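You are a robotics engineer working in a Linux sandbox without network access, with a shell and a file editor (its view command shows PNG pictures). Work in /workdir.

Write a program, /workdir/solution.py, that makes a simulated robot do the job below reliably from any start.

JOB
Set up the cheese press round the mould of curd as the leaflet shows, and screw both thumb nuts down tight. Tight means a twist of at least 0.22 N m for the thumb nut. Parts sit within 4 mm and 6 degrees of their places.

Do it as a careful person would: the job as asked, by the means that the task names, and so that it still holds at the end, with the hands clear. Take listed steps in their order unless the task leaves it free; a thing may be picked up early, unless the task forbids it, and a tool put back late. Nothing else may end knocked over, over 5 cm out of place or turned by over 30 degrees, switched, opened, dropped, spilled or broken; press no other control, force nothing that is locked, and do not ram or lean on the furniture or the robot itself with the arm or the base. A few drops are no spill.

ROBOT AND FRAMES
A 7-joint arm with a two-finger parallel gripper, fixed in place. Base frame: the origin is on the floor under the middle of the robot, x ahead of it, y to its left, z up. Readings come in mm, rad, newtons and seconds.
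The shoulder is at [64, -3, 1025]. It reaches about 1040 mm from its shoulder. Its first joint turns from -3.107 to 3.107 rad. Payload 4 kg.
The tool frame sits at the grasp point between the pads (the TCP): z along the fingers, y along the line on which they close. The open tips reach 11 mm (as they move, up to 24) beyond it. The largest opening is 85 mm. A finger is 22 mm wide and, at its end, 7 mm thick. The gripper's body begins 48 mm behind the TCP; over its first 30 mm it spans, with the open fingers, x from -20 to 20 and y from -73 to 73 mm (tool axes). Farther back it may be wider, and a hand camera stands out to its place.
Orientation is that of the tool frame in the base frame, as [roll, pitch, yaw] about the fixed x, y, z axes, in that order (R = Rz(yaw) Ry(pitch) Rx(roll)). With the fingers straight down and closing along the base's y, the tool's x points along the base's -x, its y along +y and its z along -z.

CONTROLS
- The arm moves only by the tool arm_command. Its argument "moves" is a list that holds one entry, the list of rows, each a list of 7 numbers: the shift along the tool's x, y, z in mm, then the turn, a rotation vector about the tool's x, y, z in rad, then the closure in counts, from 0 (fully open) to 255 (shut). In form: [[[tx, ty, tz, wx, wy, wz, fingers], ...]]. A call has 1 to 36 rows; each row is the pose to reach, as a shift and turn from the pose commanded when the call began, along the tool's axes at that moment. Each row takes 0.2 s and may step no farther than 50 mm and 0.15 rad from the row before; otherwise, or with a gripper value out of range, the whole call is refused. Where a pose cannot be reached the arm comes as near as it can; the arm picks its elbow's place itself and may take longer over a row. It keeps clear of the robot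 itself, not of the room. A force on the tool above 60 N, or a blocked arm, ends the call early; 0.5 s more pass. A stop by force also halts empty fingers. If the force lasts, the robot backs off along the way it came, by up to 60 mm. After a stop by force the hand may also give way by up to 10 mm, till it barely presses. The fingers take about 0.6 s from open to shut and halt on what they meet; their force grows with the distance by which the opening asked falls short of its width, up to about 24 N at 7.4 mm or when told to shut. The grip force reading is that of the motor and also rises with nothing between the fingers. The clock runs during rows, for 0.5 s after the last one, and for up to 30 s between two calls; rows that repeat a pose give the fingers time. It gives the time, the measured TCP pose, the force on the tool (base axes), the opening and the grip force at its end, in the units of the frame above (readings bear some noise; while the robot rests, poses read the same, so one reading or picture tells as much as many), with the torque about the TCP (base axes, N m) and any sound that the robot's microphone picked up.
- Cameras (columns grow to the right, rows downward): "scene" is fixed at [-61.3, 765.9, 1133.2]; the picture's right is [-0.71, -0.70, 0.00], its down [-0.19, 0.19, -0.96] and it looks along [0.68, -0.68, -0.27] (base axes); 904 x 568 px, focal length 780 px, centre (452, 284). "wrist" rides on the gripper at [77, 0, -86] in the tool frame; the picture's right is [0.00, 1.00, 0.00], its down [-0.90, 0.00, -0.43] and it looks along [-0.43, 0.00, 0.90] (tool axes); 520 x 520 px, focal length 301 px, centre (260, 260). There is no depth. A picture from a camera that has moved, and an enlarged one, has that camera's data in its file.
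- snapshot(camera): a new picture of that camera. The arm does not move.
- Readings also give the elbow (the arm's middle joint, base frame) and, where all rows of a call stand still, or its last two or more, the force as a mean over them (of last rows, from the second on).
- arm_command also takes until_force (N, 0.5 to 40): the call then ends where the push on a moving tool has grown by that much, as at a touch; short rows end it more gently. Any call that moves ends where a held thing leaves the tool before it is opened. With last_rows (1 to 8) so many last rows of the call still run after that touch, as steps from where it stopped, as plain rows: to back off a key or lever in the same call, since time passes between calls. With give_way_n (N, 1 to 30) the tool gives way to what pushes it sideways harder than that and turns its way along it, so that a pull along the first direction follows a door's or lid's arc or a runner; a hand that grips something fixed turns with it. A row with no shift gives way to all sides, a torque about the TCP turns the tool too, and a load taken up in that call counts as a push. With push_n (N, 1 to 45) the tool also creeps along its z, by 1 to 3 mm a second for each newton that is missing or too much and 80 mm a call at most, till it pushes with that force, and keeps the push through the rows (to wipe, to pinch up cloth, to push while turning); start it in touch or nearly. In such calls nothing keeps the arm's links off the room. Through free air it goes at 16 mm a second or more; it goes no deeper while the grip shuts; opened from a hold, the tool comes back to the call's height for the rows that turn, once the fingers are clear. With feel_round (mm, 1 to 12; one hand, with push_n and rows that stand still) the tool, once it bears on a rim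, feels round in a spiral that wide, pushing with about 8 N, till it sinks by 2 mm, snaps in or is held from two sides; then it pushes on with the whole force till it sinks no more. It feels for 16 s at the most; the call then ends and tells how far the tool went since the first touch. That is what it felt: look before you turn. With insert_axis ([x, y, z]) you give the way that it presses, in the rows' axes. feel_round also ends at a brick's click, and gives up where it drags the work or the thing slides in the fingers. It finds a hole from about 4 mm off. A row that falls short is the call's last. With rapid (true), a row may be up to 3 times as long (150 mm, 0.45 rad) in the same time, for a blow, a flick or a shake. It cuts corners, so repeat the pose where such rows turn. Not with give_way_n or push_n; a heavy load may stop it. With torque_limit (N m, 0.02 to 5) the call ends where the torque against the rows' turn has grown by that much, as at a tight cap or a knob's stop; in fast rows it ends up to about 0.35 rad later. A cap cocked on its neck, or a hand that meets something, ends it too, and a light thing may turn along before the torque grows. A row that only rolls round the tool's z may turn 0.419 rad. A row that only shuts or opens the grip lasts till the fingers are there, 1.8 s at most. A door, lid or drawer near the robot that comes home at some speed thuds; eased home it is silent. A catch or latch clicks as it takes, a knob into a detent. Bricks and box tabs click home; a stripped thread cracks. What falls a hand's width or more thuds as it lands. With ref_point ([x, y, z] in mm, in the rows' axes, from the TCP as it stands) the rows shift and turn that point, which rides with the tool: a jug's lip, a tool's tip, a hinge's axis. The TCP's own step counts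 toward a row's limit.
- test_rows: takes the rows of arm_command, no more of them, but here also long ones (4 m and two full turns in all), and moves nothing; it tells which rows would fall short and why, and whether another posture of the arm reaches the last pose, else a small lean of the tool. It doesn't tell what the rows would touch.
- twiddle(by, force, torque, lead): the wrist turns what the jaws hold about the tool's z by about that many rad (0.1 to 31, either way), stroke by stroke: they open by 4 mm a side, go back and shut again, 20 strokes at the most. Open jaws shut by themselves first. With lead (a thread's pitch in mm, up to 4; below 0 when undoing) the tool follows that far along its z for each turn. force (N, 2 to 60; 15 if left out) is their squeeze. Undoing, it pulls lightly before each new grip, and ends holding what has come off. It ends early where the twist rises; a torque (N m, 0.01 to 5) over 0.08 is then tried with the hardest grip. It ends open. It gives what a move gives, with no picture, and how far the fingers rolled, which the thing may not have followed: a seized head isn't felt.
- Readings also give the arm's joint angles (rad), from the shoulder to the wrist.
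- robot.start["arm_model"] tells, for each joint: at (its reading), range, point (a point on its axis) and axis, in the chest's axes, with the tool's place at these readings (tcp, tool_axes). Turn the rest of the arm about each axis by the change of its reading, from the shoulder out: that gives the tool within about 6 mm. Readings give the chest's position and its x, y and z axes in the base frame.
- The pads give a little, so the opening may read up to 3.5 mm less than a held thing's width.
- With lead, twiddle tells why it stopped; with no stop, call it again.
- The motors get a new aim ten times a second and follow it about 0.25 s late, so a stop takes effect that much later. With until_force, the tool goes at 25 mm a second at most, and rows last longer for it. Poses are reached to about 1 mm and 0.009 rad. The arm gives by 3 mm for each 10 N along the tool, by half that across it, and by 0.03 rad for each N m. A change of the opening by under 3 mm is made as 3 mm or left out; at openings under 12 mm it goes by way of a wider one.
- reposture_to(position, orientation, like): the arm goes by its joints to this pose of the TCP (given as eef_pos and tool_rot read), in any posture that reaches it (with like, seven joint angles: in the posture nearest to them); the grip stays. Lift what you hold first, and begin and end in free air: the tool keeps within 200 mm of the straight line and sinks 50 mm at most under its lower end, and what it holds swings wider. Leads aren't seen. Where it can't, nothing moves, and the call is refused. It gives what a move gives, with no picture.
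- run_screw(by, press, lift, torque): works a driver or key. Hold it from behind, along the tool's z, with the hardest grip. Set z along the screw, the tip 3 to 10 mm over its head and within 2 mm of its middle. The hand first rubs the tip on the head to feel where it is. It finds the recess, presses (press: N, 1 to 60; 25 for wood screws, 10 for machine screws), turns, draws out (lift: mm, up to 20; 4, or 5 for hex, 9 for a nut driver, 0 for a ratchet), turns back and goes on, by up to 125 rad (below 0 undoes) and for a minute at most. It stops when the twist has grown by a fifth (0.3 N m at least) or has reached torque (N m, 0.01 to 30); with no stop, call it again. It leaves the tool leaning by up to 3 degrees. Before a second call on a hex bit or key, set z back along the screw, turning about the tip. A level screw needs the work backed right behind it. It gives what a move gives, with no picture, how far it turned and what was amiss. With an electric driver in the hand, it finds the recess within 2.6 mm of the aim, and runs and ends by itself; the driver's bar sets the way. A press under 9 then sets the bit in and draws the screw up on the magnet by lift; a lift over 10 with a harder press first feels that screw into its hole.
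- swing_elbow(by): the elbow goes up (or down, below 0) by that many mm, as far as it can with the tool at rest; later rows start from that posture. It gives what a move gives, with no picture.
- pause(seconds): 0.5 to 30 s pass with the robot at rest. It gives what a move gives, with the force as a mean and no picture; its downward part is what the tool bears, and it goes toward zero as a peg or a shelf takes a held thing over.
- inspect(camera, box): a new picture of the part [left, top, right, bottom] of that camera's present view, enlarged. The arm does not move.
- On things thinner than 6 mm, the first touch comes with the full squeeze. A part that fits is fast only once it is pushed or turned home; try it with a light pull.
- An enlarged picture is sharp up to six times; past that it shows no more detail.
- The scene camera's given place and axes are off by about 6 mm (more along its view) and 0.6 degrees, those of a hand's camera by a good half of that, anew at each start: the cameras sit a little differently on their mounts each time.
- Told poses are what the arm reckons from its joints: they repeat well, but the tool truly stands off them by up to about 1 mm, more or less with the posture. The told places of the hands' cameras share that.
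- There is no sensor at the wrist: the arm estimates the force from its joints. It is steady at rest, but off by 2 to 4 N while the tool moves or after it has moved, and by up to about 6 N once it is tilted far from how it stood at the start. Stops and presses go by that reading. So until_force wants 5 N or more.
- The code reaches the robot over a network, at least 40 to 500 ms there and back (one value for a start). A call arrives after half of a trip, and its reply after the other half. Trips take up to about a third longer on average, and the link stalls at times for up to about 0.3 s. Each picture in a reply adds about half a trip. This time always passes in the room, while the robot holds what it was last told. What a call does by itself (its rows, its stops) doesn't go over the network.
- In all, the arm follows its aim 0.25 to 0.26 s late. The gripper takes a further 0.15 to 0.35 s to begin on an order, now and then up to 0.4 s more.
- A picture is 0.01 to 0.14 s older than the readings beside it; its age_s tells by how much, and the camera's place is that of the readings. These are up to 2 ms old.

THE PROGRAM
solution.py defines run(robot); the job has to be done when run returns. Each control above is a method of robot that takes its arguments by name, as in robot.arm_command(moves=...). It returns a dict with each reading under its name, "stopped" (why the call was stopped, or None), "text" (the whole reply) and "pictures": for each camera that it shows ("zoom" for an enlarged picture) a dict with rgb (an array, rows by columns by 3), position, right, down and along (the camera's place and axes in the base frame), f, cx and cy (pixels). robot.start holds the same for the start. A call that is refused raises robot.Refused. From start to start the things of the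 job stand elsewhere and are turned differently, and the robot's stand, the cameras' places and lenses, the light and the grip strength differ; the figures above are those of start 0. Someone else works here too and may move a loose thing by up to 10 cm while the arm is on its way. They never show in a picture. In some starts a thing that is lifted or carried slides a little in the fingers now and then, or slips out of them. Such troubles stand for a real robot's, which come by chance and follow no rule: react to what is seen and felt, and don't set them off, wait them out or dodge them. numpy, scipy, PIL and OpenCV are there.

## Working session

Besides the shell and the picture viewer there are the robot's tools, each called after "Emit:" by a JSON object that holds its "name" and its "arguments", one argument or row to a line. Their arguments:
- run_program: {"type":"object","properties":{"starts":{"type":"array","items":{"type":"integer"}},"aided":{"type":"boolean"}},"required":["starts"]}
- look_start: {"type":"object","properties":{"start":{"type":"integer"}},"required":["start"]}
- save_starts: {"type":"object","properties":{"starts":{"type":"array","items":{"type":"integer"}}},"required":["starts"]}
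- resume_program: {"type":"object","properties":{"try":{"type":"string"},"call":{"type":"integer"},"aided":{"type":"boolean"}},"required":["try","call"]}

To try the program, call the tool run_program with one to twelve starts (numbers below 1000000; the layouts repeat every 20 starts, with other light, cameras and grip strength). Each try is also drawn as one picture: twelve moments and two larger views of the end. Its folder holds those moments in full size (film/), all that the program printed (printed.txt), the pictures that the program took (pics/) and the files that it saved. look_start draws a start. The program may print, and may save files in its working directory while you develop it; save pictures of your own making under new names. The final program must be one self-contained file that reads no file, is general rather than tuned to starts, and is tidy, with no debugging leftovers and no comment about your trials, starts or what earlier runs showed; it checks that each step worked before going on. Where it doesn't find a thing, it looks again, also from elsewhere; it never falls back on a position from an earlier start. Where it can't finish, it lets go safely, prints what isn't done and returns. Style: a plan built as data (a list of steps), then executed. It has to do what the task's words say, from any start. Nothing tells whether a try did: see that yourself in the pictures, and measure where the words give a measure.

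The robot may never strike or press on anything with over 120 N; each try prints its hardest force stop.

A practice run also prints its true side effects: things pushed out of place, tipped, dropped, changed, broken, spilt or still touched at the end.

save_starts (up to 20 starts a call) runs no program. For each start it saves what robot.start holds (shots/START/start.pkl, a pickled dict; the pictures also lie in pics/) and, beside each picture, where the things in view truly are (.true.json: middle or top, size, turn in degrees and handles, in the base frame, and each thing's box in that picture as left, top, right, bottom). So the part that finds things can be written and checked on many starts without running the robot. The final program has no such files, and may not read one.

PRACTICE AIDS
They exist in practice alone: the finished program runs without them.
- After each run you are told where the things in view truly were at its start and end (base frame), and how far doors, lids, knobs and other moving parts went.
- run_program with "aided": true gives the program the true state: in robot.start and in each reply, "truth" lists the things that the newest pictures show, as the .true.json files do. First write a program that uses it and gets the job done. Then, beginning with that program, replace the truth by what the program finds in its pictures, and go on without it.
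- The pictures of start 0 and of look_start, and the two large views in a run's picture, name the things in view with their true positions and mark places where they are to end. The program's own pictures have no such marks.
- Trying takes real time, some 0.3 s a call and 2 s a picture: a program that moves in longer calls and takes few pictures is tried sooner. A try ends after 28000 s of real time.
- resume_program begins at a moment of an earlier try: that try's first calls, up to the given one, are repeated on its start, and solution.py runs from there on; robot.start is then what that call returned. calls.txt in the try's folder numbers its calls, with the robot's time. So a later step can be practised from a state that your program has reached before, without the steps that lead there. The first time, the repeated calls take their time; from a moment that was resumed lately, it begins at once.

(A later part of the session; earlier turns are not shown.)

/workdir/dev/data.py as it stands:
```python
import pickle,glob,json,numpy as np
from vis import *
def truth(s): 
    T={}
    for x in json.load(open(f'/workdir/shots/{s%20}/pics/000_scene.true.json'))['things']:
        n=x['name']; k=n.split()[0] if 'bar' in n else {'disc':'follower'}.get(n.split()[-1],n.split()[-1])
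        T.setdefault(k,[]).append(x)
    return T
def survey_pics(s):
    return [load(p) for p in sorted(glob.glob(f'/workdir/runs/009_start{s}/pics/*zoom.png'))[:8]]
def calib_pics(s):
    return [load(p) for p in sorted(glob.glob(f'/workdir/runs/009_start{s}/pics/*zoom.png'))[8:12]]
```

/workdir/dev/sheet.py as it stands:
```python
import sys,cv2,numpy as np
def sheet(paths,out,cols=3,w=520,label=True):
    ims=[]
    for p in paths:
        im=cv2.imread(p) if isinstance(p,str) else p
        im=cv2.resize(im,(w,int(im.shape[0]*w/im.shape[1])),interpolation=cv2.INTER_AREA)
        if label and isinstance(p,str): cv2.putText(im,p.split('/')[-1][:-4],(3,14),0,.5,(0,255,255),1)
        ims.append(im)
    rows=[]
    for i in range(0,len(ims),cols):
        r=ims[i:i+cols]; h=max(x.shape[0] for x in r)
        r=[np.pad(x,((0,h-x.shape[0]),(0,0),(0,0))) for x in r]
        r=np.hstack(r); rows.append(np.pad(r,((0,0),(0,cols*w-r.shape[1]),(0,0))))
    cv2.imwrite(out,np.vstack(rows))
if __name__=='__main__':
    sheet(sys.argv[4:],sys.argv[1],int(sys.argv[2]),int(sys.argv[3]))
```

```bash
cd /workdir/dev; cat p5_steps.py
```

```text
# ---------------------------------------------------------------- the work

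# How a part is held: the opening to come with, its width, the heights on the part between
# which the pads bear, and how far from the part's axis they do.
Grip = namedtuple("Grip", "opening width low high offset", defaults=(0.0,))
GRIPS = {
    "pan": Grip(14, 3, 10.2, 18, 59),
    "mould": Grip(16, 4, 53, 72, 43.5),
    "follower": Grip(32, 18, 11, 26),
    "block": Grip(52, 40, 22, 40),
    "dark bar": Grip(44, 34, 2.5, 18),
    "post": Grip(32, 18, 62, 85),
    "seat": Grip(40, 28, 2.5, 10),
    "spring": Grip(32, 18, 14, 36),
    "pale bar": Grip(42, 34, 2.5, 16),
    "nut": Grip(48, 35, 8, 20),
}
LEANS = (0.0, 0.1, -0.1, 0.18, 0.25, 0.33, 0.42, -0.18, -0.25)
TURNING_LEANS = (-0.55, -0.47, 1.02, 1.1)           # from these the hand can swing by a quarter turn
HOVER = 85.0                # height over the grip from which a part is looked at
SIGHT = 35.0                # height over the first touch from which its place is looked at
TOUCH = 7.0                 # force at which a move ends, in N
PITCH = 1.25                # of the rods' thread
ATTEMPTS = 5                # at each step
TIGHT = 0.35                # twist to which the nuts are turned, in N m
# Shifts and turns with which a part is tried that did not go in at once.
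NUDGES = [(0, 0, 0), (0, 0, 0), (0.9, 0, 0), (-0.9, 0, 0), (0, 0.9, 0), (0, -0.9, 0), (0, 0, 0.009), (0, 0, -0.009),
          (1.8, 0, 0), (-1.8, 0, 0), (0, 1.8, 0), (0, -1.8, 0)]


def grip_pose(kind, lean, side=0):
    """The pose of the tool in the frame of an upright part."""
    grip, R = GRIPS[kind], attitude(0, lean)
    middle = (grip.low + grip.high) / 2
    beyond = (middle - grip.low - 11 * abs(np.sin(lean))) / np.cos(lean)
    return Pose(side * grip.offset * Y + middle * Z + (beyond - fingertip(grip.width)) * R[:, 2], R)


def fallen_grip_pose(kind, lean, tipped):
    """The pose of the tool in the frame of a fallen part: as deep as the table allows, before and after."""
    shape, R = SHAPES[kind], attitude(0, lean - np.copysign(tipped * QUARTER, lean))
    tip = middle = Z * (shape.solids[0].low + shape.solids[0].high) / 2
    for down in (X, -X, Z, -Z):
        if R[:, 2] @ down > 0.42:
            depth = min(((shape.hull - middle) @ down).max() - 2.5, 15)
            tip = tip + (depth - 11 * abs(R[:, 0] @ down)) * down
    return Pose(tip - fingertip(GRIPS[kind].width) * R[:, 2], R)


def best_spin(part, grip, above, obstacles):
    """The cost of a grip at its best turn about the part's axis, and that turn."""
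    options = [(np.inf, 0.0)]
    for angle in np.arange(0, 2 * np.pi, np.pi if part.has_yaw else np.pi / 12):
        tool = part.pose.spun(angle) @ grip
        spare = min(spare_reach(tool), spare_reach(tool.shifted(above * Z)))
        if spare > 0 and abs(roll_of(tool)) < 2.4 and tool.out(WRIST_CORNERS)[:, 2].min() > TABLE + 10:
            fingers, wrist = np.split(gaps(tool, GRIPS[part.kind].opening, obstacles), [-len(WRIST_BOXES) - 1])
            crowding = np.exp(-fingers / 4).sum() + 4 * np.exp(-wrist / 8).sum()
            if min(*fingers, *wrist) > -0.5:
                options.append((crowding + 0.5 * np.exp(-spare / 15) + 0.05 * roll_of(tool) ** 2, angle))
    return min(options)


def ways_to_take(part, leans, obstacles):
    """The grips for which there is room where the part is, as (cost, grip, spin)."""
    ways, tipped = [], part.pose.tipped
    for lean, side in itertools.product(leans, (1, -1) if GRIPS[part.kind].offset else (0,)):
        grip = fallen_grip_pose(part.kind, lean, tipped) if tipped else grip_pose(part.kind, lean, side)
        cost, spin = best_spin(part, grip, HOVER, obstacles)
        ways.append((cost + abs(lean) * (6 if side else 1), grip, spin))
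    return [way for way in ways if way[0] < np.inf]


def plan_grip(ways, goal, above, obstacles):
    """Of the ways to take a part, the one that also serves best at its goal: (grip, spin, spin there)."""
    options = [(np.inf, None)]
    for cost, grip, spin in ways:
        goal_cost, goal_spin = best_spin(goal, grip, above, obstacles)
        options.append((cost + goal_cost, (grip, spin, goal_spin)))
    return min(options, key=lambda option: option[0])[1]


class Fitter:
    """Takes parts up, puts them in place and screws the nuts down."""

    def __init__(self, robot):
        self.arm = Arm(robot)
        self.bench = Bench(self.arm)
        self.origin = None                      # where the held part was taken from

    def confirm(self, view, part, reach):
        """Fits a loose part to a close picture, and checks that it is still there."""
        if not convincing(part.kind, self.bench.locate([view], part, reach), 0.5):
            self.bench.loose.remove(part)
            raise Trouble(f"the {part.kind} is not where it was seen")

    def pick(self, part, grip, spin):
        arm, bench, size = self.arm, self.bench, GRIPS[part.kind]
        part.pose = part.pose.spun(spin)
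        arm.fingers(size.opening)
        bench.travel((part.pose @ grip).shifted(HOVER * Z))
        view = arm.look()
        self.confirm(view, part, 6)
        for other in bench.loose:
            rating = bench.rate([view], other)
            if np.linalg.norm(other.middle - part.middle) < 200 and rating.seen > 0.3 and rating.edges < 0.12:
                raise Trouble(f"the {other.kind} has been moved")
        arm.move((part.pose @ grip).shifted(HOVER * Z))
        if arm.move(part.pose @ grip, 5, TOUCH):
            raise Trouble(f"the fingers met something at the {part.kind}")
        self.confirm(arm.look(part.middle, part.shape.radius + 8), part, 3)
        if np.linalg.norm((part.pose @ grip).p - arm.tool.p) > 1:
            arm.move(part.pose @ grip)
        arm.fingers(0)
        if not max(size.width - 4, 1.5) < arm.width < size.width + 3:
            arm.fingers(size.opening)
            raise Trouble(f"the fingers missed the {part.kind}")
        ideal, seen = grip.inverse(), arm.tool.inverse() @ part.pose
        bench.hold = Pose(np.array([seen.p[0], ideal.p[1], seen.p[2]]), ideal.R)
        bench.held, arm.held_width, self.origin = part, arm.width, part.pose
        bench.loose.remove(part)
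        arm.rise(8)

    def let_go(self, rise):
        """Eases off, opens the fingers and lifts them away."""
        arm = self.arm
        if arm.tool.p[2] > arm.aim.p[2] + 1.2:
            arm.move(Pose(at_height(arm.aim.p, arm.tool.p[2] - 0.3), arm.aim.R))
        arm.fingers(GRIPS[self.bench.held.kind].opening)
        self.bench.held = None
        arm.rise(rise)

    def set_down(self, pose):
        """Stands the held part on the table."""
        part, tool = self.bench.held, pose @ self.bench.hold.inverse()
        self.bench.travel(tool.shifted(8 * Z))
        self.arm.move(within_reach(tool.shifted(-2 * Z)), 1.5, TOUCH)
        self.let_go(40)
        part.pose = pose
        self.bench.loose.append(part)

    def relocate(self, part, leans, tipped, serves=bool):
        """Moves a part to the nearest free spot that `serves` accepts. Returns whether there was one."""
        obstacles = self.bench.obstacles(without=part)
        ways = ways_to_take(part, leans, obstacles)
        for spot in self.bench.free_spots(part, tipped) if ways else []:
            plan = plan_grip(ways, spot, 45, obstacles)
            if plan and serves(spot):
                self.pick(part, *plan[:2])
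                self.arm.rise(40)
                self.set_down(spot.pose.spun(plan[2]))
                return True
        return False

    def stand_up(self, part):
        """Stands a fallen part up by quarter turns, first moving it to where there is room, if need be."""
        bench, obstacles = self.bench, self.bench.obstacles(without=part)
        for _ in range(6):
            tipped = part.pose.tipped
            if not tipped:
                return
            if not (self.relocate(part, TURNING_LEANS, tipped - 1)
                    or self.relocate(part, LEANS, tipped, lambda spot: ways_to_take(spot, TURNING_LEANS, obstacles))):
                break
            bench.retreat()
            bench.loose.remove(part)
            if not bench.examine(part):
                break
            bench.loose.append(part)
        raise Trouble(f"the {part.kind} could not be stood up")

    def guides_of(self, step):
        """Copies of the things that guide the step's part, in groups of one kind."""
        things = [Thing(t.kind, t.pose) for t in map(self.bench.press.get, step.guides)]
        return [list(group) for _, group in itertools.groupby(things, lambda t: t.kind)]

    def goal_of(self, step, guides):
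        """Where the step's part is to end: as near the middle of the press as its guides let it."""
        press = self.bench.press
        middle = np.mean([np.mean([t.pose.p for t in group], 0) for group in guides], 0)
        inward = at_height(press["base"].pose.p - middle, 0)
        middle = middle + unit(inward) * min(np.linalg.norm(inward), step.play)
        return Pose(at_height(middle, press[step.support].pose.p[2] + step.rise), press["base"].pose.R)

    def measure_hold(self):
        """Measures how the part sits in the fingers. Returns the picture and how far the part had slid."""
        arm, bench, part = self.arm, self.bench, self.bench.held
        part.pose = before = arm.tool @ bench.hold
        view = arm.look(part.pose.p - 10 * Z, part.shape.radius + 32)
        doubt = [12, 2.5, 6, 0.12, 0.1, 0] if GRIPS[part.kind].offset else [6, 1.5, 6, 0.01, 0.1, 0.003]
        bench.fit([view], [part], doubt, arm.tool @ HERE.shifted(15 * Z))
        if bench.rate([view], part).edges < 0.4:
            raise Trouble(f"the {part.kind} sits badly in the fingers")
        bench.hold = arm.tool.inverse() @ part.pose
        return view, (part.pose.out(part.shape.hull) - before.out(part.shape.hull))[:, 2].max()

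    def measure_goal(self, step):
        """Measures the held part and its guides from one pose of the hand, and returns the part's place."""
        arm, bench, part = self.arm, self.bench, self.bench.held
        view, _ = self.measure_hold()
        bench.fit([view], list(bench.press.values()), [4, 4, 0, 0, 0, 0])
        base_shows = bench.rate([view], bench.press["base"]).edges > 0.4
        others = [part, *(t for name, t in bench.press.items() if name not in step.guides)]
        guides = self.guides_of(step)
        for k, group in enumerate(self.guides_of(step)):
            if not part.shape.round:
                tops = [t.pose.out(t.shape.height * Z) for t in group]
                view = arm.look(max(tops, key=lambda top: top @ arm.tool.R[:, 0]), 30)
            fit([view], group, others, [1.5, 1.5, 0, 0, 0, 0])
            if max(rate([view], guide, others, bench.white).edges for guide in group) > 0.35:
                guides[k] = group
            elif not base_shows:
                raise Trouble(f"the place of the {part.kind} is not where it was seen")
        return self.goal_of(step, guides)

    def sight(self, step, spin):
        """Holds the part over its place, a little aside where it would hide it, and measures."""
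        goal = self.goal_of(step, self.guides_of(step)).spun(spin)
        tool = (goal @ self.bench.hold.inverse()).shifted((step.entry + SIGHT) * Z)
        if not self.bench.held.shape.round:
            tool = tool.shifted(-35 * goal.R[:, 1] * np.sign(goal.R[:, 1] @ direction(azimuth(goal.p))))
        elif "rod" in step.guides[0]:
            tool = tool.shifted(-20 * direction(heading_of(tool)))
        self.bench.travel(tool)
        return self.measure_goal(step)

    def lower(self, step, goal):
        """Lowers the held part from just over its place. Returns whether it went all the way."""
        arm, bench, part = self.arm, self.bench, self.bench.held
        tool = goal @ bench.hold.inverse()
        if gaps(tool, arm.width, bench.obstacles()).min() < -1.5:
            raise Trouble(f"the {part.kind} sits badly in the fingers")
        arm.move(tool.shifted((step.entry + 8) * Z), 10)
        if step.entry > 20:
            if arm.move(tool.shifted((step.entry - 7) * Z), 1.0, TOUCH):
                return False
            if not part.shape.round and self.measure_hold()[1] > 3.5:
                return False
        near = tool.shifted(min(step.entry + 6, 12) * Z)
        arm.follow(line(arm.aim, near, 4) + line(near, tool.shifted(step.end * Z), 1.2), TOUCH)
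        return arm.tool.p[2] - tool.p[2] < min(step.entry / 2 + 1, 4)

    def insert(self, step, spin):
        """Brings the held part into its place, trying round it where it does not go in at once."""
        arm, bench = self.arm, self.bench
        for x, y, yaw in NUDGES:
            goal = self.sight(step, spin)
            if self.lower(step, goal.shifted(goal.R @ [x, y, 0]).spun(spin + yaw)):
                return goal
            lift = goal.p[2] + step.entry + 10 - (arm.aim @ bench.hold).p[2]
            if arm.move(within_reach(arm.aim.shifted(lift * Z)), 3, TOUCH):
                return goal                     # its guides hold it already
        raise Trouble(f"the {step.name} does not go into its place")

    def take(self, step):
        """Takes up a part for this step. Returns the turn with which it is to go in."""
        bench, goal = self.bench, Thing(step.kind, self.goal_of(step, self.guides_of(step)))
        parts = [t for t in bench.loose if t.kind == step.kind]
        if not parts:
            raise Trouble(f"the {step.name} was not found")
        part = min(parts, key=lambda t: (t.pose.tipped, np.linalg.norm(t.middle - goal.middle)))
        self.stand_up(part)
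        obstacles = bench.obstacles(without=part)

        def plan_from(spot):
            return plan_grip(ways_to_take(spot, LEANS, obstacles), goal, step.entry + 9, obstacles)

        plan = plan_from(part) or self.relocate(part, LEANS, 0, plan_from) and plan_from(part)
        if not plan:
            raise Trouble(f"the {step.name} cannot be reached")
        self.pick(part, *plan[:2])
        return plan[2]

    def put(self, step):
        """Puts one part in place and checks that it is there."""
        bench, spin = self.bench, self.take(step)
        part = bench.held
        part.pose = self.insert(step, spin)
        self.let_go(max(step.entry + 10, 35))
        bench.press[step.name] = part
        view, others = bench.view_press(), [t for t in bench.things if t is not part]
        seen = Thing(part.kind, part.pose)
        fit([view], [seen], others, [2, 2, 8, 0.06, 0.06, 0])
        if rate([view], seen, others, bench.white).edges < 0.3 or not -10 < seen.pose.p[2] - part.pose.p[2] < 6:
            del bench.press[step.name]
            bench.loose.append(seen)
            raise Trouble(f"the {step.name} did not stay in its place")

    def nut_heights(self, names):
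        view, heights = self.bench.view_press(), {}
        for name in names:
            nut = self.bench.press[name]
            self.bench.fit([view], [nut], [0, 0, 6, 0, 0, 0])
            heights[name] = nut.pose.p[2]
        return heights

    def turn_nut(self, nut):
        """Turns a nut down by a few turns. Returns whether it has stopped at the full twist."""
        arm, bench = self.arm, self.bench
        upright = Pose(nut.pose.p, turn(azimuth(nut.pose.p) * Z))
        grips = (grip_pose("nut", lean) for lean in np.arange(0, 0.2, 0.01))
        grip = next((g for g in grips if spare_reach(upright @ g) > 0), None)
        if grip is None:
            raise Trouble("a nut cannot be reached")
        arm.fingers(GRIPS["nut"].opening)
        bench.travel(within_reach((upright @ grip).shifted(45 * Z)))
        view = arm.look(nut.middle, 40)
        bench.fit([view], [nut], [5, 5, 0, 0, 0, 0])
        if bench.rate([view], nut).edges < 0.35:
            raise Trouble("a nut is not on its rod")
        tool = Pose(nut.pose.p, upright.R) @ grip
        arm.move(within_reach(tool.shifted(16 * Z)), 10)
        if arm.move(tool, 3, TOUCH):
            raise Trouble("the fingers met something at a nut")
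        reply = arm.robot.twiddle(by=15.0, lead=PITCH, torque=TIGHT)
        arm.take_up(reply)
        arm.opening = arm.width
        stop = reply["stopped"] or ""
        tight = "rose to the torque" in stop or any(float(x) >= 0.3 for x in re.findall(r"about ([\d.]+) N m", stop))
        if tight:                               # a last stroke, as a new grip can ease the nut off its seat
            arm.unwind()
            arm.fingers(0)
            arm.roll(0.65, 0.07)
            arm.fingers(GRIPS["nut"].opening)
        arm.rise(45)
        arm.unwind()
        return tight

    def tighten(self, step):
        """Screws the nuts down by turns, till each has twice in a row stood the full twist."""
        seat = self.bench.press[step.support].pose.p[2] + step.rise
        stops = dict.fromkeys(step.nuts, 0)
        for _ in range(20):
            heights = self.nut_heights(step.nuts)
            if min(stops.values()) >= 2:
                break
            name = min(step.nuts, key=lambda nut: (stops[nut], -heights[nut]))
            stops[name] = stops[name] + 1 if self.turn_nut(self.bench.press[name]) else 0
        if min(stops.values()) < 2 or max(heights.values()) > seat + 3:
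            raise Trouble("the nuts are not down tight")

    def free_hand(self):
        """Puts back what is held and takes the hand out of the way."""
        if self.bench.held and self.arm.held_width:
            self.set_down(self.origin)
        self.bench.held = None
        self.bench.retreat()


# A part goes `rise` over the foot of its support, centred on its guides to within `play`. It
# first meets them `entry` over that place, and is let go at a touch or else at `end` over it.
Put = namedtuple("Put", "name kind guides support rise entry play end", defaults=(0.0, -4.0))
Tighten = namedtuple("Tighten", "name nuts support rise")
PLAN = [
    Put("pan", "pan", ["base"], "base", 26, 6),
    Put("mould", "mould", ["pan"], "pan", 4, 5, play=0.5),
    Put("follower", "follower", ["mould"], "mould", 49, 23, play=1.0),
    Put("block", "block", ["follower"], "follower", 8, 18, play=0.3),
    Put("dark bar", "dark bar", ["rod 1", "rod 2"], "block", 40, 90),
    Put("post", "post", ["dark bar"], "dark bar", 8, 10),
    Put("seat 1", "seat", ["rod 1"], "dark bar", 18, 72, end=1.2),
    Put("seat 2", "seat", ["rod 2"], "dark bar", 18, 72, end=1.0),
    Put("spring 1", "spring", ["rod 1"], "seat 1", 10, 62, end=1.2),
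    Put("spring 2", "spring", ["rod 2"], "seat 2", 10, 62, end=1.2),
    Put("pale bar", "pale bar", ["rod 1", "rod 2", "post"], "spring 1", 36, 28),
    Put("nut 1", "nut", ["rod 1"], "rod 1", 176, 4),
    Put("nut 2", "nut", ["rod 2"], "rod 2", 176, 4),
    Tighten("tightening of the nuts", ["nut 1", "nut 2"], "pale bar", 16),
]


def run(robot):
    fitter, steps, failures = Fitter(robot), list(PLAN), 0
    while steps and failures < ATTEMPTS:
        step = steps[0]
        try:
            if failures or not fitter.bench.press:
                fitter.free_hand()
                fitter.bench.survey()
            (fitter.put if isinstance(step, Put) else fitter.tighten)(step)
            steps, failures = steps[1:], 0
        except (Trouble, robot.Refused) as trouble:
            print(f"{step.name}: {trouble}")
            failures += 1
    with suppress(Trouble, robot.Refused):
        fitter.free_hand()
    if steps:
        print("Not done:", ", ".join(step.name for step in steps))
    else:
        print("The press is set up and both nuts are tight.")
```

```bash
cd /workdir/dev; cat d_log.py; cat d_tumble.py; cat d_feel.py; cat edit.py; cat sm.py; ls /workdir/runs | tail -30; nproc
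```

```text
# ======== development logging (not part of the final program)
import pickle,time,traceback,sys
_L=open('log.txt','w'); _J=open('joints.txt','w'); _S=dict(arm=None,n=0,truth={},fits=[],step='')
np.set_printoptions(precision=1,suppress=True,linewidth=200,floatmode='fixed')
def log(*a):
    arm=_S['arm']; print(f"[{arm.reply['time_s'] if arm else 0:6.1f} c{_S['n']}]",*a,file=_L,flush=True)
class _Robot:
    def __init__(s,r): s._r=r; s.start=r.start; s.Refused=r.Refused
    def __getattr__(s,name):
        def call(**k):
            d=getattr(s._r,name)(**k); _S['n']+=1
            if name in('arm_command','twiddle','reposture_to'): print(_S['n'],name,_S['step'],d['eef_pos'],d['joint angles'],d['wrist_force'],d['grip_width'],file=_J,flush=True)
            if name=='reposture_to' or 'out of reach' in d['text']: log('  ',name,d['joint angles'],[l for l in d['text'].split('\n') if 'out of reach' in l])
            if d.get('truth'): _S['truth']=d['truth']; _S['all'].update({(x['name'],*np.round(np.array(x['centre'])/15)):x for x in d['truth']})
            if name=='twiddle': log('twiddle',k,d['fingers rolled'],d.get('strokes'),d['stopped'],d['eef_pos'],d['wrist_force'],d['joint angles'][6])
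            elif d.get('stopped'): log('  stop',d['stopped'][:70],d['eef_pos'],'F',d['wrist_force'],'w',d['grip_width'])
            for l in d['text'].split('\n'):
                if 'sound' in l or 'hear' in l: log('  SOUND',l[:100])
            return d
        return call
_TK={'base':'press base','post':'post','pan':'pan','mould':'mould','follower':'disc','block':'block','dark bar':'dark','pale bar':'pale','seat':'seat','spring':'coil','nut':'nut'}
def _true(t):
    c=[x for x in _S['truth'] if _TK.get(t.kind,'??') in x['name']]
    if not c: return ''
    x=min(c,key=lambda x:np.linalg.norm(x['centre']-t.middle)); d=t.middle-x['centre']
    return f"err{d if t.kind!='base' else d[:2]} tilt{x['tilt']}"
_fit=fit
def _who():
    k=2
    while sys._getframe(k).f_code.co_name in('fit','locate','_locate','<dictcomp>','<lambda>','<listcomp>'): k+=1
    return sys._getframe(k).f_code.co_name
def _vrec(v): return dict(cam=(v.camera.p,v.camera.R),tool=(v.tool.p,v.tool.R),w=_S['arm'].width,f=v.f,c=v.centre,jpg=cv2.imencode('.jpg',v.rgb,[1,96])[1])
_S.update(charts=[],exams=[])
_Map=Map.__init__
def _mi(s,views,white):
    _Map(s,views,white)
    if len(views)>1 and _S['fitter'].bench.clutter is not None:
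        b=_S['fitter'].bench; _S['charts'].append(dict(views=[_vrec(v) for v in views],truth=dict(_S['all']),things=[(t.kind,t.pose.p,t.pose.R) for t in b.things],clutter=b.clutter,call=_S['n']))
Map.__init__=_mi; _S['all']={}
_loc=Bench.locate
def _locate(s,views,part,reach,level=True):
    before=(part.kind,part.pose.p,part.pose.R); r=_loc(s,views,part,reach,level)
    if _who()=='examine':
        _S['exams'].append(dict(views=[_vrec(v) for v in views],before=before,after=[(part.kind,part.pose.p,part.pose.R)],others=[(t.kind,t.pose.p,t.pose.R) for t in s.things],truth=_S['truth']))
        log(f"  exam#{len(_S['exams'])-1}",part.kind,'tipped',part.pose.tipped,'level' if level else 'free',part.middle,f'{r.edges:.2f}/{r.colour:.2f}/{r.seen:.2f}',f'stripes {stripes(views,part,s.white):.2f}' if part.kind=='post' else '',_true(part))
    return r
Bench.locate=_locate
def fit(views,group,others,doubt,frame=None,**k):
    axes=frame.R if frame else np.eye(3)
    b=[t.pose for t in group]; rec=None
    if len(views)==1:
        v=views[0]; rec=dict(call=_S['n'],step=_S['step'],who=_who(),cam=(v.camera.p,v.camera.R),tool=(v.tool.p,v.tool.R),w=_S['arm'].width,f=v.f,c=v.centre,
            jpg=cv2.imencode('.jpg',v.rgb,[1,96])[1],group=[(t.kind,t.pose.p,t.pose.R) for t in group],others=[(t.kind,t.pose.p,t.pose.R) for t in others if t not in group],doubt=doubt,frame=frame and (frame.p,frame.R),truth=_S['truth'])
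    _fit(views,group,others,doubt,frame,**k)
    if rec:
        rec['after']=[(t.kind,t.pose.p,t.pose.R) for t in group]; _S['fits'].append(rec); t=group[0]
        r=[rate(views,g,others,_S['fitter'].bench.white) for g in group[:2]]
        log(f"  fit#{len(_S['fits'])-1}",rec['who'],t.kind,'moved',(t.middle-b[0].out(Z*t.shape.height/2))@axes,'deg',np.degrees(Rotation.from_matrix(t.pose.R@b[0].R.T).as_rotvec()@axes),*[f'{x.edges:.2f}/{x.colour:.2f}/{x.seen:.2f}' for x in r],_true(t))
def _wrap(cls,name,before=None,after=None):
    f=getattr(cls,name)
    def g(s,*a,**k):
        if before: before(s,*a,**k)
        try: r=f(s,*a,**k)
        except Trouble as e:
            if not hasattr(e,'told'): e.told=1; log('TROUBLE',name,e)
            raise
        if after: after(s,r,*a,**k)
        return r
    setattr(cls,name,g)
def _step(s,step): _S['step']=step.name; log('==',step.name); _dump()
def _dump():
    b=_S['fitter'].bench; a=_S['arm']
    pickle.dump(dict(fits=_S['fits'],charts=_S['charts'],exams=_S['exams'],white=b.white,clutter=b.clutter,seat=(a.camera_seat.p,a.camera_seat.R),things=[(t.kind,t.pose.p,t.pose.R) for t in b.things]),open('log.pkl','wb'))
_wrap(Fitter,'__init__',after=lambda s,r,*a:_S.update(arm=s.arm,fitter=s))
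_wrap(Fitter,'put',_step); _wrap(Fitter,'tighten',_step)
_wrap(Fitter,'pick',lambda s,part,grip,spin:log('  grip lean',round(float(np.arcsin((part.pose.spun(spin)@grip).R[2,0])),2),'roll',round(roll_of(part.pose.spun(spin)@grip),1),'tipped',part.pose.tipped,'at',part.pose.p[:2]))
_wrap(Fitter,'set_down',lambda s,pose:log('  set down at',pose.p)); _wrap(Fitter,'lower',after=lambda s,r,*a:r or log('  BLOCKED'))
_wrap(Fitter,'insert',after=lambda s,r,step,spin:log('  IN dz',round((s.arm.tool@s.bench.hold).p[2]-r.p[2],1),'aim',round((s.arm.aim@s.bench.hold).p[2]-r.p[2],1),'xy',((s.arm.tool@s.bench.hold).p-r.p)[:2],'F',s.arm.reply['wrist_force'],'w',s.arm.width))
_wrap(Fitter,'nut_heights',after=lambda s,r,*a:log('  heights',{k:round(float(v),1) for k,v in r.items()}))
_wrap(Bench,'survey',after=lambda s,r:log('survey',len(s.loose),'clutter',len(s.clutter),'missing',[k for k,n in KIT.items() if sum(t.kind==k for t in s.things)!=n]))
_run=run
def run(robot):
    t0=time.time()
    try: _run(_Robot(robot))
    except BaseException: log(traceback.format_exc()[-500:]); print(traceback.format_exc()[-60:])
    _dump(); log('real',round(time.time()-t0))


def _lay(f,part,hops):
    b=f.bench
    for n in range(hops):
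        ob=b.obstacles(without=part); ways=[]
        for lean in (-0.55,1.02):
            g=fallen_grip_pose(part.kind,lean,2*n); c,s=best_spin(part,g,HOVER,ob)
            if c<np.inf: ways.append((c,g,s))
        for spot in b.free_spots(part,n+1) if ways else []:
            plan=plan_grip(ways,spot,45,ob)
            if plan:
                f.pick(part,*plan[:2]); f.arm.rise(40); f.set_down(spot.pose.spun(plan[2])); b.retreat(); break
        else: log('cannot lay',part.kind,n); return
def _run(robot):
    f=Fitter(robot); b=f.bench; f.free_hand(); b.survey()
    try: f.put(PLAN[0])
    except Trouble: f.free_hand(); b.survey()
    rng=np.random.default_rng(int(abs(b.press['base'].pose.p[1])*10)); done=[]
    for kind in ('block','nut','spring','post'):
        _S['step']='lay '+kind; log('==','lay',kind)
        part=min((t for t in b.loose if t.kind==kind),key=lambda t:abs(t.middle[0]-560)); done.append(part)
        try:
            if kind in('nut','block'): _lay(f,part,1+(kind=='nut' and rng.random()<.7)); continue
            ob=b.obstacles(without=part); c,g,s=min(ways_to_take(part,(0,-.18,.18),ob),key=lambda w:w[0])
            f.pick(part,g,s); f.arm.rise(110)
            t=Pose(f.arm.aim.p,attitude(azimuth(f.arm.aim.p)+rng.uniform(-1.8,1.8),0.9)); t=within_reach(t)
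            f.arm.move(t); f.arm.fingers(70); b.held=None; b.retreat()
        except Trouble as e: log('lay failed',e); f.free_hand()
    b.loose=[t for t in b.loose if t not in done]; _S['all']={}
    _S['step']='survey'; log('== survey'); b.survey()
    for x in _S['all'].values():
        if x.get('tilt',0)>3 and any(k in x['name'] for k in('block','coil','post','nut','seat')): log('TRUE',x['name'],x['centre'],x['tilt'],x.get('yaw'))
    for part in [t for t in b.loose if t.pose.tipped]:
        _S['step']='stand '+part.kind; log('==',_S['step'],part.pose.tipped,part.middle)
        try: f.stand_up(part); log('STOOD',part.kind,_true(part))
        except Trouble as e: f.free_hand()

def run(robot):
    def show(tag,r): print(tag,r['time_s'],r['stopped'],r['eef_pos'],r['wrist_force'],r['grip_width'],[l for l in r['text'].split('\n') if ':' not in l[:22] or 'fe' in l[:8]][:4])
    R=Rotation.from_euler('xyz',robot.start['tool_rot']).as_matrix(); down=R.T@-Z
    show('start',robot.start)
    show('feel',robot.arm_command(moves=[[[0,0,0,0,0,0,255]]*2],push_n=8,feel_round=3,insert_axis=down.tolist()))
    show('rest',robot.pause(seconds=.5))
    show('pull',robot.arm_command(moves=[[[*(-down*k*.7),0,0,0,255] for k in range(1,16)]],until_force=7))
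    show('rest',robot.pause(seconds=.5))
def edit(f,*pairs):
    s=open(f).read()
    for a,b in pairs:
        assert a in s,a
        s=s.replace(a,b)
    open(f,'w').write(s)
def between(f,a,b,new):
    s=open(f).read(); i=s.index(a); j=s.index(b,i) if b else len(s); open(f,'w').write(s[:i]+new+s[j:])
#!/usr/bin/env python3
"""compact summary of runs: sm.py 015 [starts]"""
import sys,glob,re
run=sys.argv[1]
dirs=sorted(glob.glob(f'/workdir/runs/{run}_start*'),key=lambda d:int(d.split('start')[1]))
if len(sys.argv)>2: dirs=[d for d in dirs if d.split('start')[1] in sys.argv[2:]]
for d in dirs:
    try: L=open(d+'/log.txt').read().split('\n')
    except FileNotFoundError: print(d,'no log'); continue
    out=[];step='';tw=[];rep=0;blocked={}
    for l in L:
        m=re.match(r'\[ *([\d.]+) c(\d+)\] *(.*)',l)
        if not m:
            if l.strip(): out.append('    '+l[:160])
            continue
        t,c,s=m.groups()
        if s.startswith('=='): step=s[3:]
        elif s.startswith('BLOCKED'): blocked[step]=blocked.get(step,0)+1
        elif s.startswith('reposture_to') and s.endswith('[]'): rep+=1
        elif s.startswith('twiddle'):
            x=re.search(r'\} ([-\d.]+) \S+ (.*?) \[',s); tw.append(f"{float(x[1]):.1f}"+('T' if 'rose to' in x[2] else '' if x[2]=='None' else '?'))
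        elif s.startswith('stop') and 'as much as' in s: pass
        elif s.startswith('fit#'):
            x=re.search(r'(fit#\d+) (\w+) (.*) moved \[(.*?)\] deg \[(.*?)\] ([\d.]+)/([\d.]+)',s)
            mv=[abs(float(v)) for v in x[4].split()]; dg=[abs(float(v)) for v in x[5].split()]
            if x[2]=='measure_hold' and (max(mv)>3.5 or max(dg)>3.5) or x[2]=='confirm' and (max(mv)>2.5 or float(x[6])<.5) or x[2]=='put' and (float(x[6])<.5 or max(mv)>4.5 or max(dg)>4.5) or x[2]=='follow_press' and max(mv)>2.5:
                out.append(f'  c{c} {step}: {s[:120]}')
        elif s.startswith(('IN dz','grip lean','heights','survey 13 ')): pass
        elif s.startswith('real'): out.append(f'  end {t}s c{c} {s}')
        else: out.append(f'  c{c} {step}: {s[:150]}')
    print(d.split('/')[-1],'blocked',blocked,'repost',rep,'tw',' '.join(tw)); print('\n'.join(out))
022_start32
022_start33
022_start35
022_start36
023_start0
023_start2
023_start5
023_start8
024_start11
024_start4
024_start5
024_start7
024_start8
025_start40
025_start41
025_start42
025_start43
025_start44
025_start45
025_start46
025_start47
025_start48
025_start49
025_start50
025_start51
026_start0
027_start9
028_start9
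029_start41
030_start41
2
```

```bash
cd /workdir/dev; cat t30.py t15.py t36.py t38.py t40.py t46.py showfit.py
```

```text
from t15 import *
TR={'023_start0':[('post',420,-274),('spring',442,-126)],'023_start2':[('post',516,-225),('spring',546,-366)],'023_start5':[('spring',488,-8),('nut',527,-14)],'023_start8':[('post',481,-186),('spring',453,61),('nut',514,-62)]}
def chart_of(run,k=-1):
    L=load(run); c=L['charts'][k]; b=Bench(FakeArm()); b.white=L['white']; b.clutter=c['clutter']; T=TT(c['things']); b.press=dict(zip(('base','rod 1','rod 2'),T)); b.loose=T[3:]
    return b,Map([rec_view(r) for r in c['views']],b.white)
def crop(v,p,r=45,things=()):
    im=overlay(v,things,(),3) if things else cv2.resize(v.rgb[:,:,::-1].copy(),None,fx=3,fy=3,interpolation=cv2.INTER_CUBIC)
    c=np.int32(v.project(p)*3); h=int(r/v.pixel(p)*3); im=cv2.copyMakeBorder(im,h,h,h,h,0); return cv2.resize(im[c[1]:c[1]+2*h,c[0]:c[0]+2*h],(200,200))
if __name__=='__main__':
  ims=[]
  for run,l in TR.items():
    b,ch=chart_of(run)
    for kind,x,y in l:
        t0=time.time(); G=[g for g in ch.guesses(kind,40,1) if b.has_room(g)]; t1=time.time()-t0
        d=[np.hypot(g.middle[0]-x,g.middle[1]-y) for g in G]; k=int(np.argmin(d))
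        R=[b.locate(ch.views,g,5) for g in G[:7]]; r=b.locate(ch.views,G[k],5)
        print(run,kind,'rank',k,'d %.0f'%d[k],'%.2f/%.2f'%r[:2],'others',['%.2f/%.2f'%q[:2] for q in R],'%.1fs'%t1)
        if kind!='post':
            p=np.array([x,y,749.]); V=sorted((v for v in ch.views if v.sees(p[None],[])[0]),key=lambda v:np.linalg.norm(v.project(p)-260))
            ims+=[crop(V[0],p),crop(V[min(1,len(V)-1)],p,things=[G[k]])]
  sheet(ims,'/workdir/v/f.png',6,200)
from showfit import *
class FakeArm:
    pass
def bench_of(run,upto):
    L=load(run); f=Fitter.__new__(Fitter); f.arm=FakeArm(); b=f.bench=Bench(f.arm); T=TT(L['things']); b.clutter=L['clutter']; b.white=L['white']
    names=['base','rod 1','rod 2']+[s.name for s in PLAN[:upto]]
    b.press=dict(zip(names,T)); b.loose=T[len(names):]; return f,b,L
if __name__=='__main__':
  for run,n in(('012_start3',9),('012_start6',8)):
    f,b,L=bench_of(run,n); step=PLAN[n]; goal=f.goal_of(step); print(step.name,goal.p,[(t.kind,t.pose.p[:2]) for t in b.loose])
    for part in [t for t in b.loose if t.kind=='spring']:
      ob=b.obstacles(without=part)
      for lean in LEANS:
        g=grip_pose('spring',lean); print('  ',lean,f.best_spin('spring',part.pose,g,HOVER,ob),f.best_spin('spring',goal,g,69,ob),b.gaps(spun(goal,0)@g,32,ob).round())
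  f,b,L=bench_of('012_start14',1); step=PLAN[1]; goal=f.goal_of(step); r=L['fits'][-1]; part=TT(r['after'])[0]
  g,s0,s1=f.plan_grip(part,goal,12); tool=(spun(goal,s1)@g).shifted(40*Z); print(tool.p,goal.p,heading_of(tool))
  load_=[Thing('mould',g.inverse())]; ob=b.obstacles()
  for z in range(890,1150,20):
    t=within_reach(Pose(at_height(tool.p,z),tool.R)); print(z,t.p,b.gaps(t,5,ob,load_).round())
from t30 import *
import glob,os
KN={'block':'block','coil':'spring','post':'post','nut':'nut','seat':'seat'}
def lying(run):
    L=load(run); c=L['charts'][-1]; out=[]
    if 'truth' not in c or not c['truth']: return [(k,x,y,None,90) for k,x,y in TR.get(run,[])]
    for x in c['truth'].values():
        for k,v in KN.items():
            if k in x['name'] and x.get('tilt',0)>30: out.append((v,*x['centre'],x['tilt']))
    return out
RUNS=[os.path.basename(d) for d in sorted(glob.glob('/workdir/runs/02[34]_start*'))]
if __name__=='__main__':
  for run in RUNS:
    L=load(run); print(run,len(L['charts']),[(k,round(x),round(y),z and round(z),round(t)) for k,x,y,z,t in lying(run)])
from t37 import *
for run in RUNS[:2]+RUNS[4:]:
    L=load(run); c=L['charts'][0]; b=Bench(FakeArm()); b.white=L['white']; b.clutter=c['clutter']; T=TT(c['things']); b.press=dict(zip(('base','rod 1','rod 2'),T)); b.loose=[]
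    ch=Map([rec_view(r) for r in c['views']],b.white); ch.cache={}
    TH=true_things(int(run.split('start')[1])); row=[]
    for kind in KIT:
        mine=[t for t in TH if t.kind==kind]; out=[]
        for ring,pw,c0 in VAR:
            G=[g for g in guesses2(ch,kind,40,0,0.,ring,pw,c0) if b.has_room(g)]
            out.append(max(min([i for i,g in enumerate(G) if np.hypot(*(g.middle-t.middle)[:2])<14]+[99]) for t in mine)-len(mine)+1)
        if any(out): row.append(f'{kind} {out}')
        b.loose+=mine
    print(run,row,flush=True)
from t36 import *
for run in RUNS[int(sys.argv[1])::2]:
    b,ch=chart_of(run); L=load(run); row=[]; t0=time.time()
    for kind,x,y,z,t in lying(run):
        if z<700: continue
        C=b.candidates(ch,kind,range(2+(kind=='nut')))
        k=[(i,c.pose.tipped) for i,c in enumerate(C) if np.hypot(c.middle[0]-x,c.middle[1]-y)<10]
        row.append(f'{kind}{round(t/90)} {k} of {len(C)}')
    print(run,row,round(time.time()-t0),flush=True)
from t30 import *
def lobed(v,t,O,white,d=(1.5,1.5,2,.01,.04,.06)):
    R=[Thing('lobed nut',t.pose.spun(a)) for a in np.arange(6)*np.pi/24]
    for r in R: fit([v],[r],O,list(d),Pose(r.middle,r.pose.R*0+v.tool.R))
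    Q={r:rate([v],r,O,white) for r in R}; r=max(Q,key=Q.get); return r,Q[r]
if __name__=='__main__':
  ims=[]
  for run in('025_start41','025_start49','025_start43','025_start45'):
    L=load(run)
    for r in L['fits']:
        if r['who']=='measure_hold' and r['group'][0][0]=='nut':
            v=rec_view(r); t=TT(r['after'])[0]; O=TT(r['others']); t0=time.time(); n,q=lobed(v,t,O,L['white'])
            f=lambda t:(v.tool.into(t.pose.p),round(np.degrees(np.arcsin((v.tool.R.T@t.pose.R)[0,2])),1))
            print(run,r['step'],*f(t),'->',*f(n),'%.2f'%q.edges,round(time.time()-t0,1))
            if len(ims)<3:
                v.rgb=np.uint8(255*(v.rgb/255.)**.45); im=overlay(v,[n],(),3); c=np.int32(v.project(t.middle)*3); h=int(26/v.pixel(t.middle)*3)
                ims.append(cv2.resize(im[max(c[1]-h,0):c[1]+h,c[0]-h:c[0]+h],(440,440),interpolation=cv2.INTER_AREA))
  sheet(ims,'/workdir/v/f.png',3,440)
  for run in('025_start48','025_start51','025_start43','025_start45','025_start49'):
    L=load(run); r=[r for r in L['fits'] if r['who']=='measure_hold' and r['step']=='post'][0]; v=rec_view(r); t=TT(r['group'])[0]; p0=t.pose
    fit([v],[t],TT(r['others']),r['doubt'],Pose(*r['frame'])); print(run,'post',(t.pose.p-p0.p)@v.tool.R,np.degrees(turn_vector(t.pose.R@p0.R.T))@v.tool.R,'%.2f'%rate([v],t,[],L['white']).edges)
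import sys; sys.path.insert(0,'/workdir/dev')
from core import *
def rec_view(r):
    rgb=cv2.imdecode(r['jpg'],1); R=r['cam'][1]
    pic=dict(rgb=rgb,f=r['f'],cx=r['c'][0],cy=r['c'][1],position=r['cam'][0],right=R[:,0],down=R[:,1],along=R[:,2])
    return View(pic,Pose(*r['tool']),r['w'],HERE)
def TT(l): return [Thing(k,Pose(p,R)) for k,p,R in l]
def load(run): return pickle.load(open(f'/workdir/runs/{run}/log.pkl','rb'))
if __name__=='__main__':
    ims=[]; w=int(sys.argv[2])
    for a in sys.argv[3:]:
        run,ns=a.split(':'); L=load(run)
        for n in ns.split(','):
            raw=n.endswith('r'); n=int(n.rstrip('r'))
            r=L['fits'][n]; v=rec_view(r)
            ims.append(overlay(v,[] if raw else TT(r['after']),TT(r['others']),text=f"{run} {n} {r['step']}"))
    sheet(ims,'/workdir/v/f.png',int(sys.argv[1]),w)
```

View /workdir/start0/pics/000_scene.png

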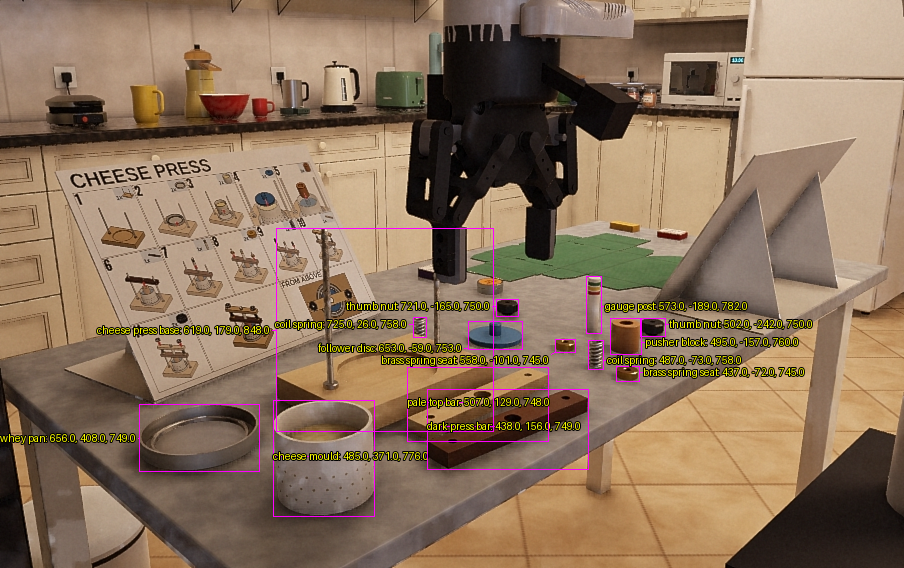

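```bash
cd /workdir/dev; cat core.py | head -60; cat t37.py | head -30; ls /workdir/runs/025_start41; grep -n "nut 2" -A28 /workdir/runs/025_start41/log.txt | head -60
```

```text
import glob
for f in sorted(glob.glob('/workdir/dev/p[0-9]_*.py')): exec(compile(open(f).read(),f,'exec'))
import data,vis,pickle,time
from sheet import sheet
def mkview(c,w=85,tool=None,seat=HERE):
    R=np.array([c['right'],c['down'],c['along']]).T
    if tool is None:
        al=np.array([-.4305,0,.9026]); ri=np.array([0,1.,0]); M=Pose(np.array([76.7,0,-86.4]),np.array([ri,np.cross(al,ri),al]).T)
        tool=Pose(c['position'],R)@M.inverse()
    return View(c,tool,w,seat)
NAMES={'dark':'dark bar','pale':'pale bar'}
def true_things(s):
    out=[]
    for k,v in data.truth(s).items():
        k=NAMES.get(k,k)
        if k in SHAPES:
            for t in v: out.append(Thing(k,Pose(at_height(t['centre'],740),turn(Z*np.radians(t['yaw'])))))
    return out
def overlay(v,things,others=(),scale=1,text=''):
    im=cv2.resize(v.rgb[:,:,::-1].copy(),None,fx=scale,fy=scale,interpolation=cv2.INTER_CUBIC)
    for t in things:
        P,T=v.edges_of([t],[*things,*others])
        for q in v.project(P): cv2.circle(im,tuple(np.int32((q*scale-.5)*16)),int(14*max(1,scale*.6)),(0,255,0),-1,cv2.LINE_AA,4)
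    if text: cv2.putText(im,text,(3,18*scale),0,.6*scale,(0,255,255),scale)
    return im
np.set_printoptions(precision=2,suppress=True,linewidth=170)
from t36 import *
def guesses2(self,kind,count,tipped=0,floor=0.0,ring=0.0,pw=2,c0=0.1):
        model = resting(kind, 0 * Z, tipped=tipped)
        shape, pose, body = model.shape, model.pose, model.shape.solids[0]
        P, T = shape.edges(pose.into(1e4 * Z))
        P, T = pose.out(P), T @ pose.R.T
        height = max(pose.out(z * Z)[2] for z in (body.low, body.high)) if shape.round else shape.height
        rim = (P[:, 2] > height - 2.5) & ((P[:, 2] < height + 2.5) | (tipped == 1)) & (abs(T[:, 2]) < 0.7)
        skin = pose.out(shape.skin[shape.distance(shape.skin + pose.R[2]) > 0.5])
        key=(kind,tipped,floor)
        if key not in self.cache:
          layers = self.layers(model, floor + height)
          yaws = np.arange(0, np.pi * (1 + (kind in ONE_WAY)), max(0.052, 3 / shape.radius)) if model.has_yaw else [0.0]
          E=[];C=[]
          for yaw in yaws:
            R = turn(yaw * Z)
            pattern = edge_pattern(T[rim] @ R.T)
            E.append(np.maximum(sum(self.response(layers[..., k], P[rim] @ R.T, pattern[:, k]) for k in (0, 1)),0))
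            C.append(self.response(layers[..., 2], skin @ R.T, 1.0))
          a=np.linspace(0,6.28,40); S=self.response(layers[...,2],(shape.radius+14)*np.c_[np.cos(a),np.sin(a),0*a],1.0)
          self.cache[key]=np.array(E),np.array(C),S,yaws
        E,C,S,yaws=self.cache[key]
        sc=E**pw*(C+c0)/(S+ring); best=sc.max(0); by=np.array(yaws)[sc.argmax(0)]
        top = (best > 1e-5) & (best == ndimage.maximum_filter(best, 15))
        peaks=zip(best[top], self.cells[top], by[top])
        for _, spot, yaw in sorted(peaks, key=lambda peak: -peak[0])[:count]:
            yield resting(kind, spot + floor * Z, yaw, tipped)
VAR=[(9,2,.1),(.3,2,.1),(.15,2,.1),(.15,2,.03),(.05,2,.02)]
if __name__=='__main__':
  for run in RUNS:
calls.txt
film
film.png
joints.txt
log.pkl
log.txt
pics
printed.txt
solution.py
134:[ 585.1 c322] == nut 2
135-[ 585.1 c322]   grip lean 0.18 roll -1.2 tipped 0 at [501.8 -43.5]
136-[ 592.2 c326]   fit#87 confirm nut moved [ 0.5 -0.5  0.0] deg [0.0 0.0 0.0] 0.81/0.53/0.58 
137-[ 597.4 c329]   fit#88 confirm nut moved [ 0.3 -0.1  0.0] deg [0.0 0.0 0.0] 0.72/0.60/0.56 
138-[ 607.9 c335]   fit#89 measure_hold nut moved [ 0.1 -0.6  1.2] deg [-0.1 -1.1  0.0] 0.67/0.68/0.55 
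139-[ 607.9 c335]   fit#90 measure_goal base moved [ 0.1 -0.5  0.0] deg [0.0 0.0 0.0] 0.85/0.10/0.04 0.00/0.00/0.00 
140-[ 607.9 c335]   fit#91 measure_goal rod moved [0.1 0.2 0.0] deg [0.0 0.0 0.0] 0.49/0.37/0.06 
141-[ 613.2 c337]   IN dz 1.7 aim -4.0 xy [0.7 0.3] F [-4.0, 0.5, 6.0] w 36.0
142-[ 621.2 c343]   fit#92 follow_press base moved [-0.0 -0.0 -0.0] deg [0.0 0.0 0.0] 0.78/0.31/0.14 0.52/0.47/0.16 
143-[ 621.2 c343]   fit#93 put nut moved [2.5 1.9 2.2] deg [-3.6  7.3  0.0] 0.64/0.70/0.53 
144-[ 621.2 c343] == tightening of the nuts
145-[ 621.2 c344]   fit#94 follow_press base moved [-0.0  0.1 -0.0] deg [ 0.0  0.0 -0.0] 0.78/0.32/0.14 0.53/0.47/0.16 
146-[ 621.2 c344]   fit#95 nut_heights nut moved [ 0.0  0.0 -0.2] deg [0.0 0.0 0.0] 0.76/0.64/0.57 
147-[ 621.2 c344]   fit#96 nut_heights nut moved [0.0 0.0 3.6] deg [0.0 0.0 0.0] 0.30/0.65/0.55 
148:[ 621.2 c344]   heights {'nut 1': 953.8, 'nut 2': 957.6}
149-[ 628.1 c348]   fit#97 turn_nut nut moved [4.2 3.5 0.0] deg [0.0 0.0 0.0] 0.64/0.60/0.57 
150-[ 632.0 c351] twiddle {'by': 15.0, 'lead': 1.25, 'torque': 0.35} 2.618 2 the grip shut on nothing [669.1, 356.1, 985.7] [-3.0, 1.1, -0.7] 0.52
151-[ 632.0 c351]   SOUND heard: thud, thud, thud
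152-[ 661.7 c355]   fit#98 follow_press base moved [-0.2  0.5  0.0] deg [ 0.0  0.0 -0.2] 0.77/0.32/0.14 0.62/0.49/0.16 
153-[ 661.7 c355]   fit#99 nut_heights nut moved [ 0.0  0.0 -0.0] deg [0.0 0.0 0.0] 0.74/0.68/0.57 
154-[ 661.7 c355]   fit#100 nut_heights nut moved [0.0 0.0 1.4] deg [0.0 0.0 0.0] 0.00/0.05/0.55 
155:[ 661.7 c355]   heights {'nut 1': 953.8, 'nut 2': 959.0}
156-[ 668.1 c359]   fit#101 turn_nut nut moved [ 3.4 -0.4  0.0] deg [0.0 0.0 0.0] 0.36/0.05/0.58 
157-[ 671.9 c362] twiddle {'by': 15.0, 'lead': 1.25, 'torque': 0.35} 0.0 0 the jaws are shut, and hold nothing [671.0, 355.8, 991.0] [-2.5, 1.4, 0.0] 0.007
158-[ 680.6 c366]   fit#102 follow_press base moved [ 0.4 -0.3  0.0] deg [0.0 0.0 0.2] 0.78/0.30/0.14 0.56/0.49/0.16 
159-[ 680.6 c366]   fit#103 nut_heights nut moved [ 0.0  0.0 -0.2] deg [0.0 0.0 0.0] 0.73/0.67/0.57 
160-[ 680.6 c366]   fit#104 nut_heights nut moved [0.0 0.0 1.7] deg [0.0 0.0 0.0] 0.00/0.07/0.55 
161:[ 680.6 c366]   heights {'nut 1': 953.6, 'nut 2': 960.7}
162-[ 687.0 c370]   fit#105 turn_nut nut moved [1.2 0.7 0.0] deg [0.0 0.0 0.0] 0.35/0.06/0.57 
163-[ 687.0 c370] TROUBLE tighten a nut is not on its rod
164-[ 713.4 c390]    reposture_to [0.056, 0.471, 0.269, 1.206, -0.216, 1.056, 0.229] []
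165-[ 719.0 c393] survey 0 clutter 1533 missing []
166-[ 719.0 c393] == tightening of the nuts
167-[ 726.9 c396]   fit#106 follow_press base moved [-0.0 -0.1  0.0] deg [ 0.0  0.0 -0.1] 0.77/0.30/0.14 0.57/0.49/0.16 
168-[ 726.9 c396]   fit#107 nut_heights nut moved [ 0.0  0.0 -0.1] deg [0.0 0.0 0.0] 0.73/0.69/0.57 
169-[ 726.9 c396]   fit#108 nut_heights nut moved [ 0.0  0.0 -4.8] deg [0.0 0.0 0.0] 0.01/0.06/0.55 
170:[ 726.9 c396]   heights {'nut 1': 953.5, 'nut 2': 955.9}
171-[ 733.3 c400]   fit#109 turn_nut nut moved [ 0.2 -0.4  0.0] deg [0.0 0.0 0.0] 0.33/0.05/0.57 
172-[ 733.3 c400] TROUBLE tighten a nut is not on its rod
173-[ 751.4 c412]    reposture_to [1.016, 0.066, 0.016, 1.747, 0.414, 1.121, -1.141] []
174-[ 774.2 c429] survey 0 clutter 1533 missing []
175-[ 774.2 c429] == tightening of the nuts
176-[ 780.5 c432]   fit#110 follow_press base moved [ 0.2 -0.1  0.0] deg [ 0.0  0.0 -0.2] 0.78/0.27/0.14 0.61/0.48/0.16 
177-[ 780.5 c432]   fit#111 nut_heights nut moved [0.0 0.0 0.2] deg [0.0 0.0 0.0] 0.74/0.70/0.57 
178-[ 780.5 c432]   fit#112 nut_heights nut moved [0.0 0.0 3.1] deg [0.0 0.0 0.0] 0.03/0.05/0.55 
179:[ 780.5 c432]   heights {'nut 1': 953.8, 'nut 2': 959.0}
180-[ 786.7 c436]   fit#113 turn_nut nut moved [-1.0 -0.1  0.0] deg [0.0 0.0 0.0] 0.35/0.06/0.57 
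181-[ 790.6 c439] twiddle {'by': 15.0, 'lead': 1.25, 'torque': 0.35} 0.0 0 the jaws are shut, and hold nothing [672.2, 355.6, 990.9] [-3.0, 1.6, 0.6] -0.023
182-[ 799.5 c443]   fit#114 follow_press base moved [-0.3  0.0  0.0] deg [0.0 0.0 0.0] 0.79/0.28/0.14 0.59/0.50/0.16 
183-[ 799.5 c443]   fit#115 nut_heights nut moved [0.0 0.0 0.0] deg [0.0 0.0 0.0] 0.73/0.69/0.57 
184-[ 799.5 c443]   fit#116 nut_heights nut moved [0.0 0.0 1.1] deg [0.0 0.0 0.0] 0.03/0.06/0.55 
185:[ 799.5 c443]   heights {'nut 1': 953.8, 'nut 2': 960.1}
186-[ 806.0 c447]   fit#117 turn_nut nut moved [ 0.9 -0.3  0.0] deg [0.0 0.0 0.0] 0.34/0.05/0.57 
187-[ 806.0 c447] TROUBLE tighten a nut is not on its rod
188-[ 820.7 c457]    reposture_to [0.777, 0.028, 0.108, 1.784, 0.316, 0.997, -0.796] []
189-[ 835.4 c470] survey 0 clutter 1533 missing []
190-[ 835.4 c470] == tightening of the nuts
191-[ 842.7 c473]   fit#118 follow_press base moved [ 0.2 -0.0  0.0] deg [ 0.0  0.0 -0.0] 0.79/0.29/0.14 0.61/0.48/0.16 
192-[ 842.7 c473]   fit#119 nut_heights nut moved [0.0 0.0 0.1] deg [0.0 0.0 0.0] 0.73/0.69/0.57 
193-[ 842.7 c473]   fit#120 nut_heights nut moved [ 0.0  0.0 -0.2] deg [0.0 0.0 0.0] 0.03/0.06/0.55 
```

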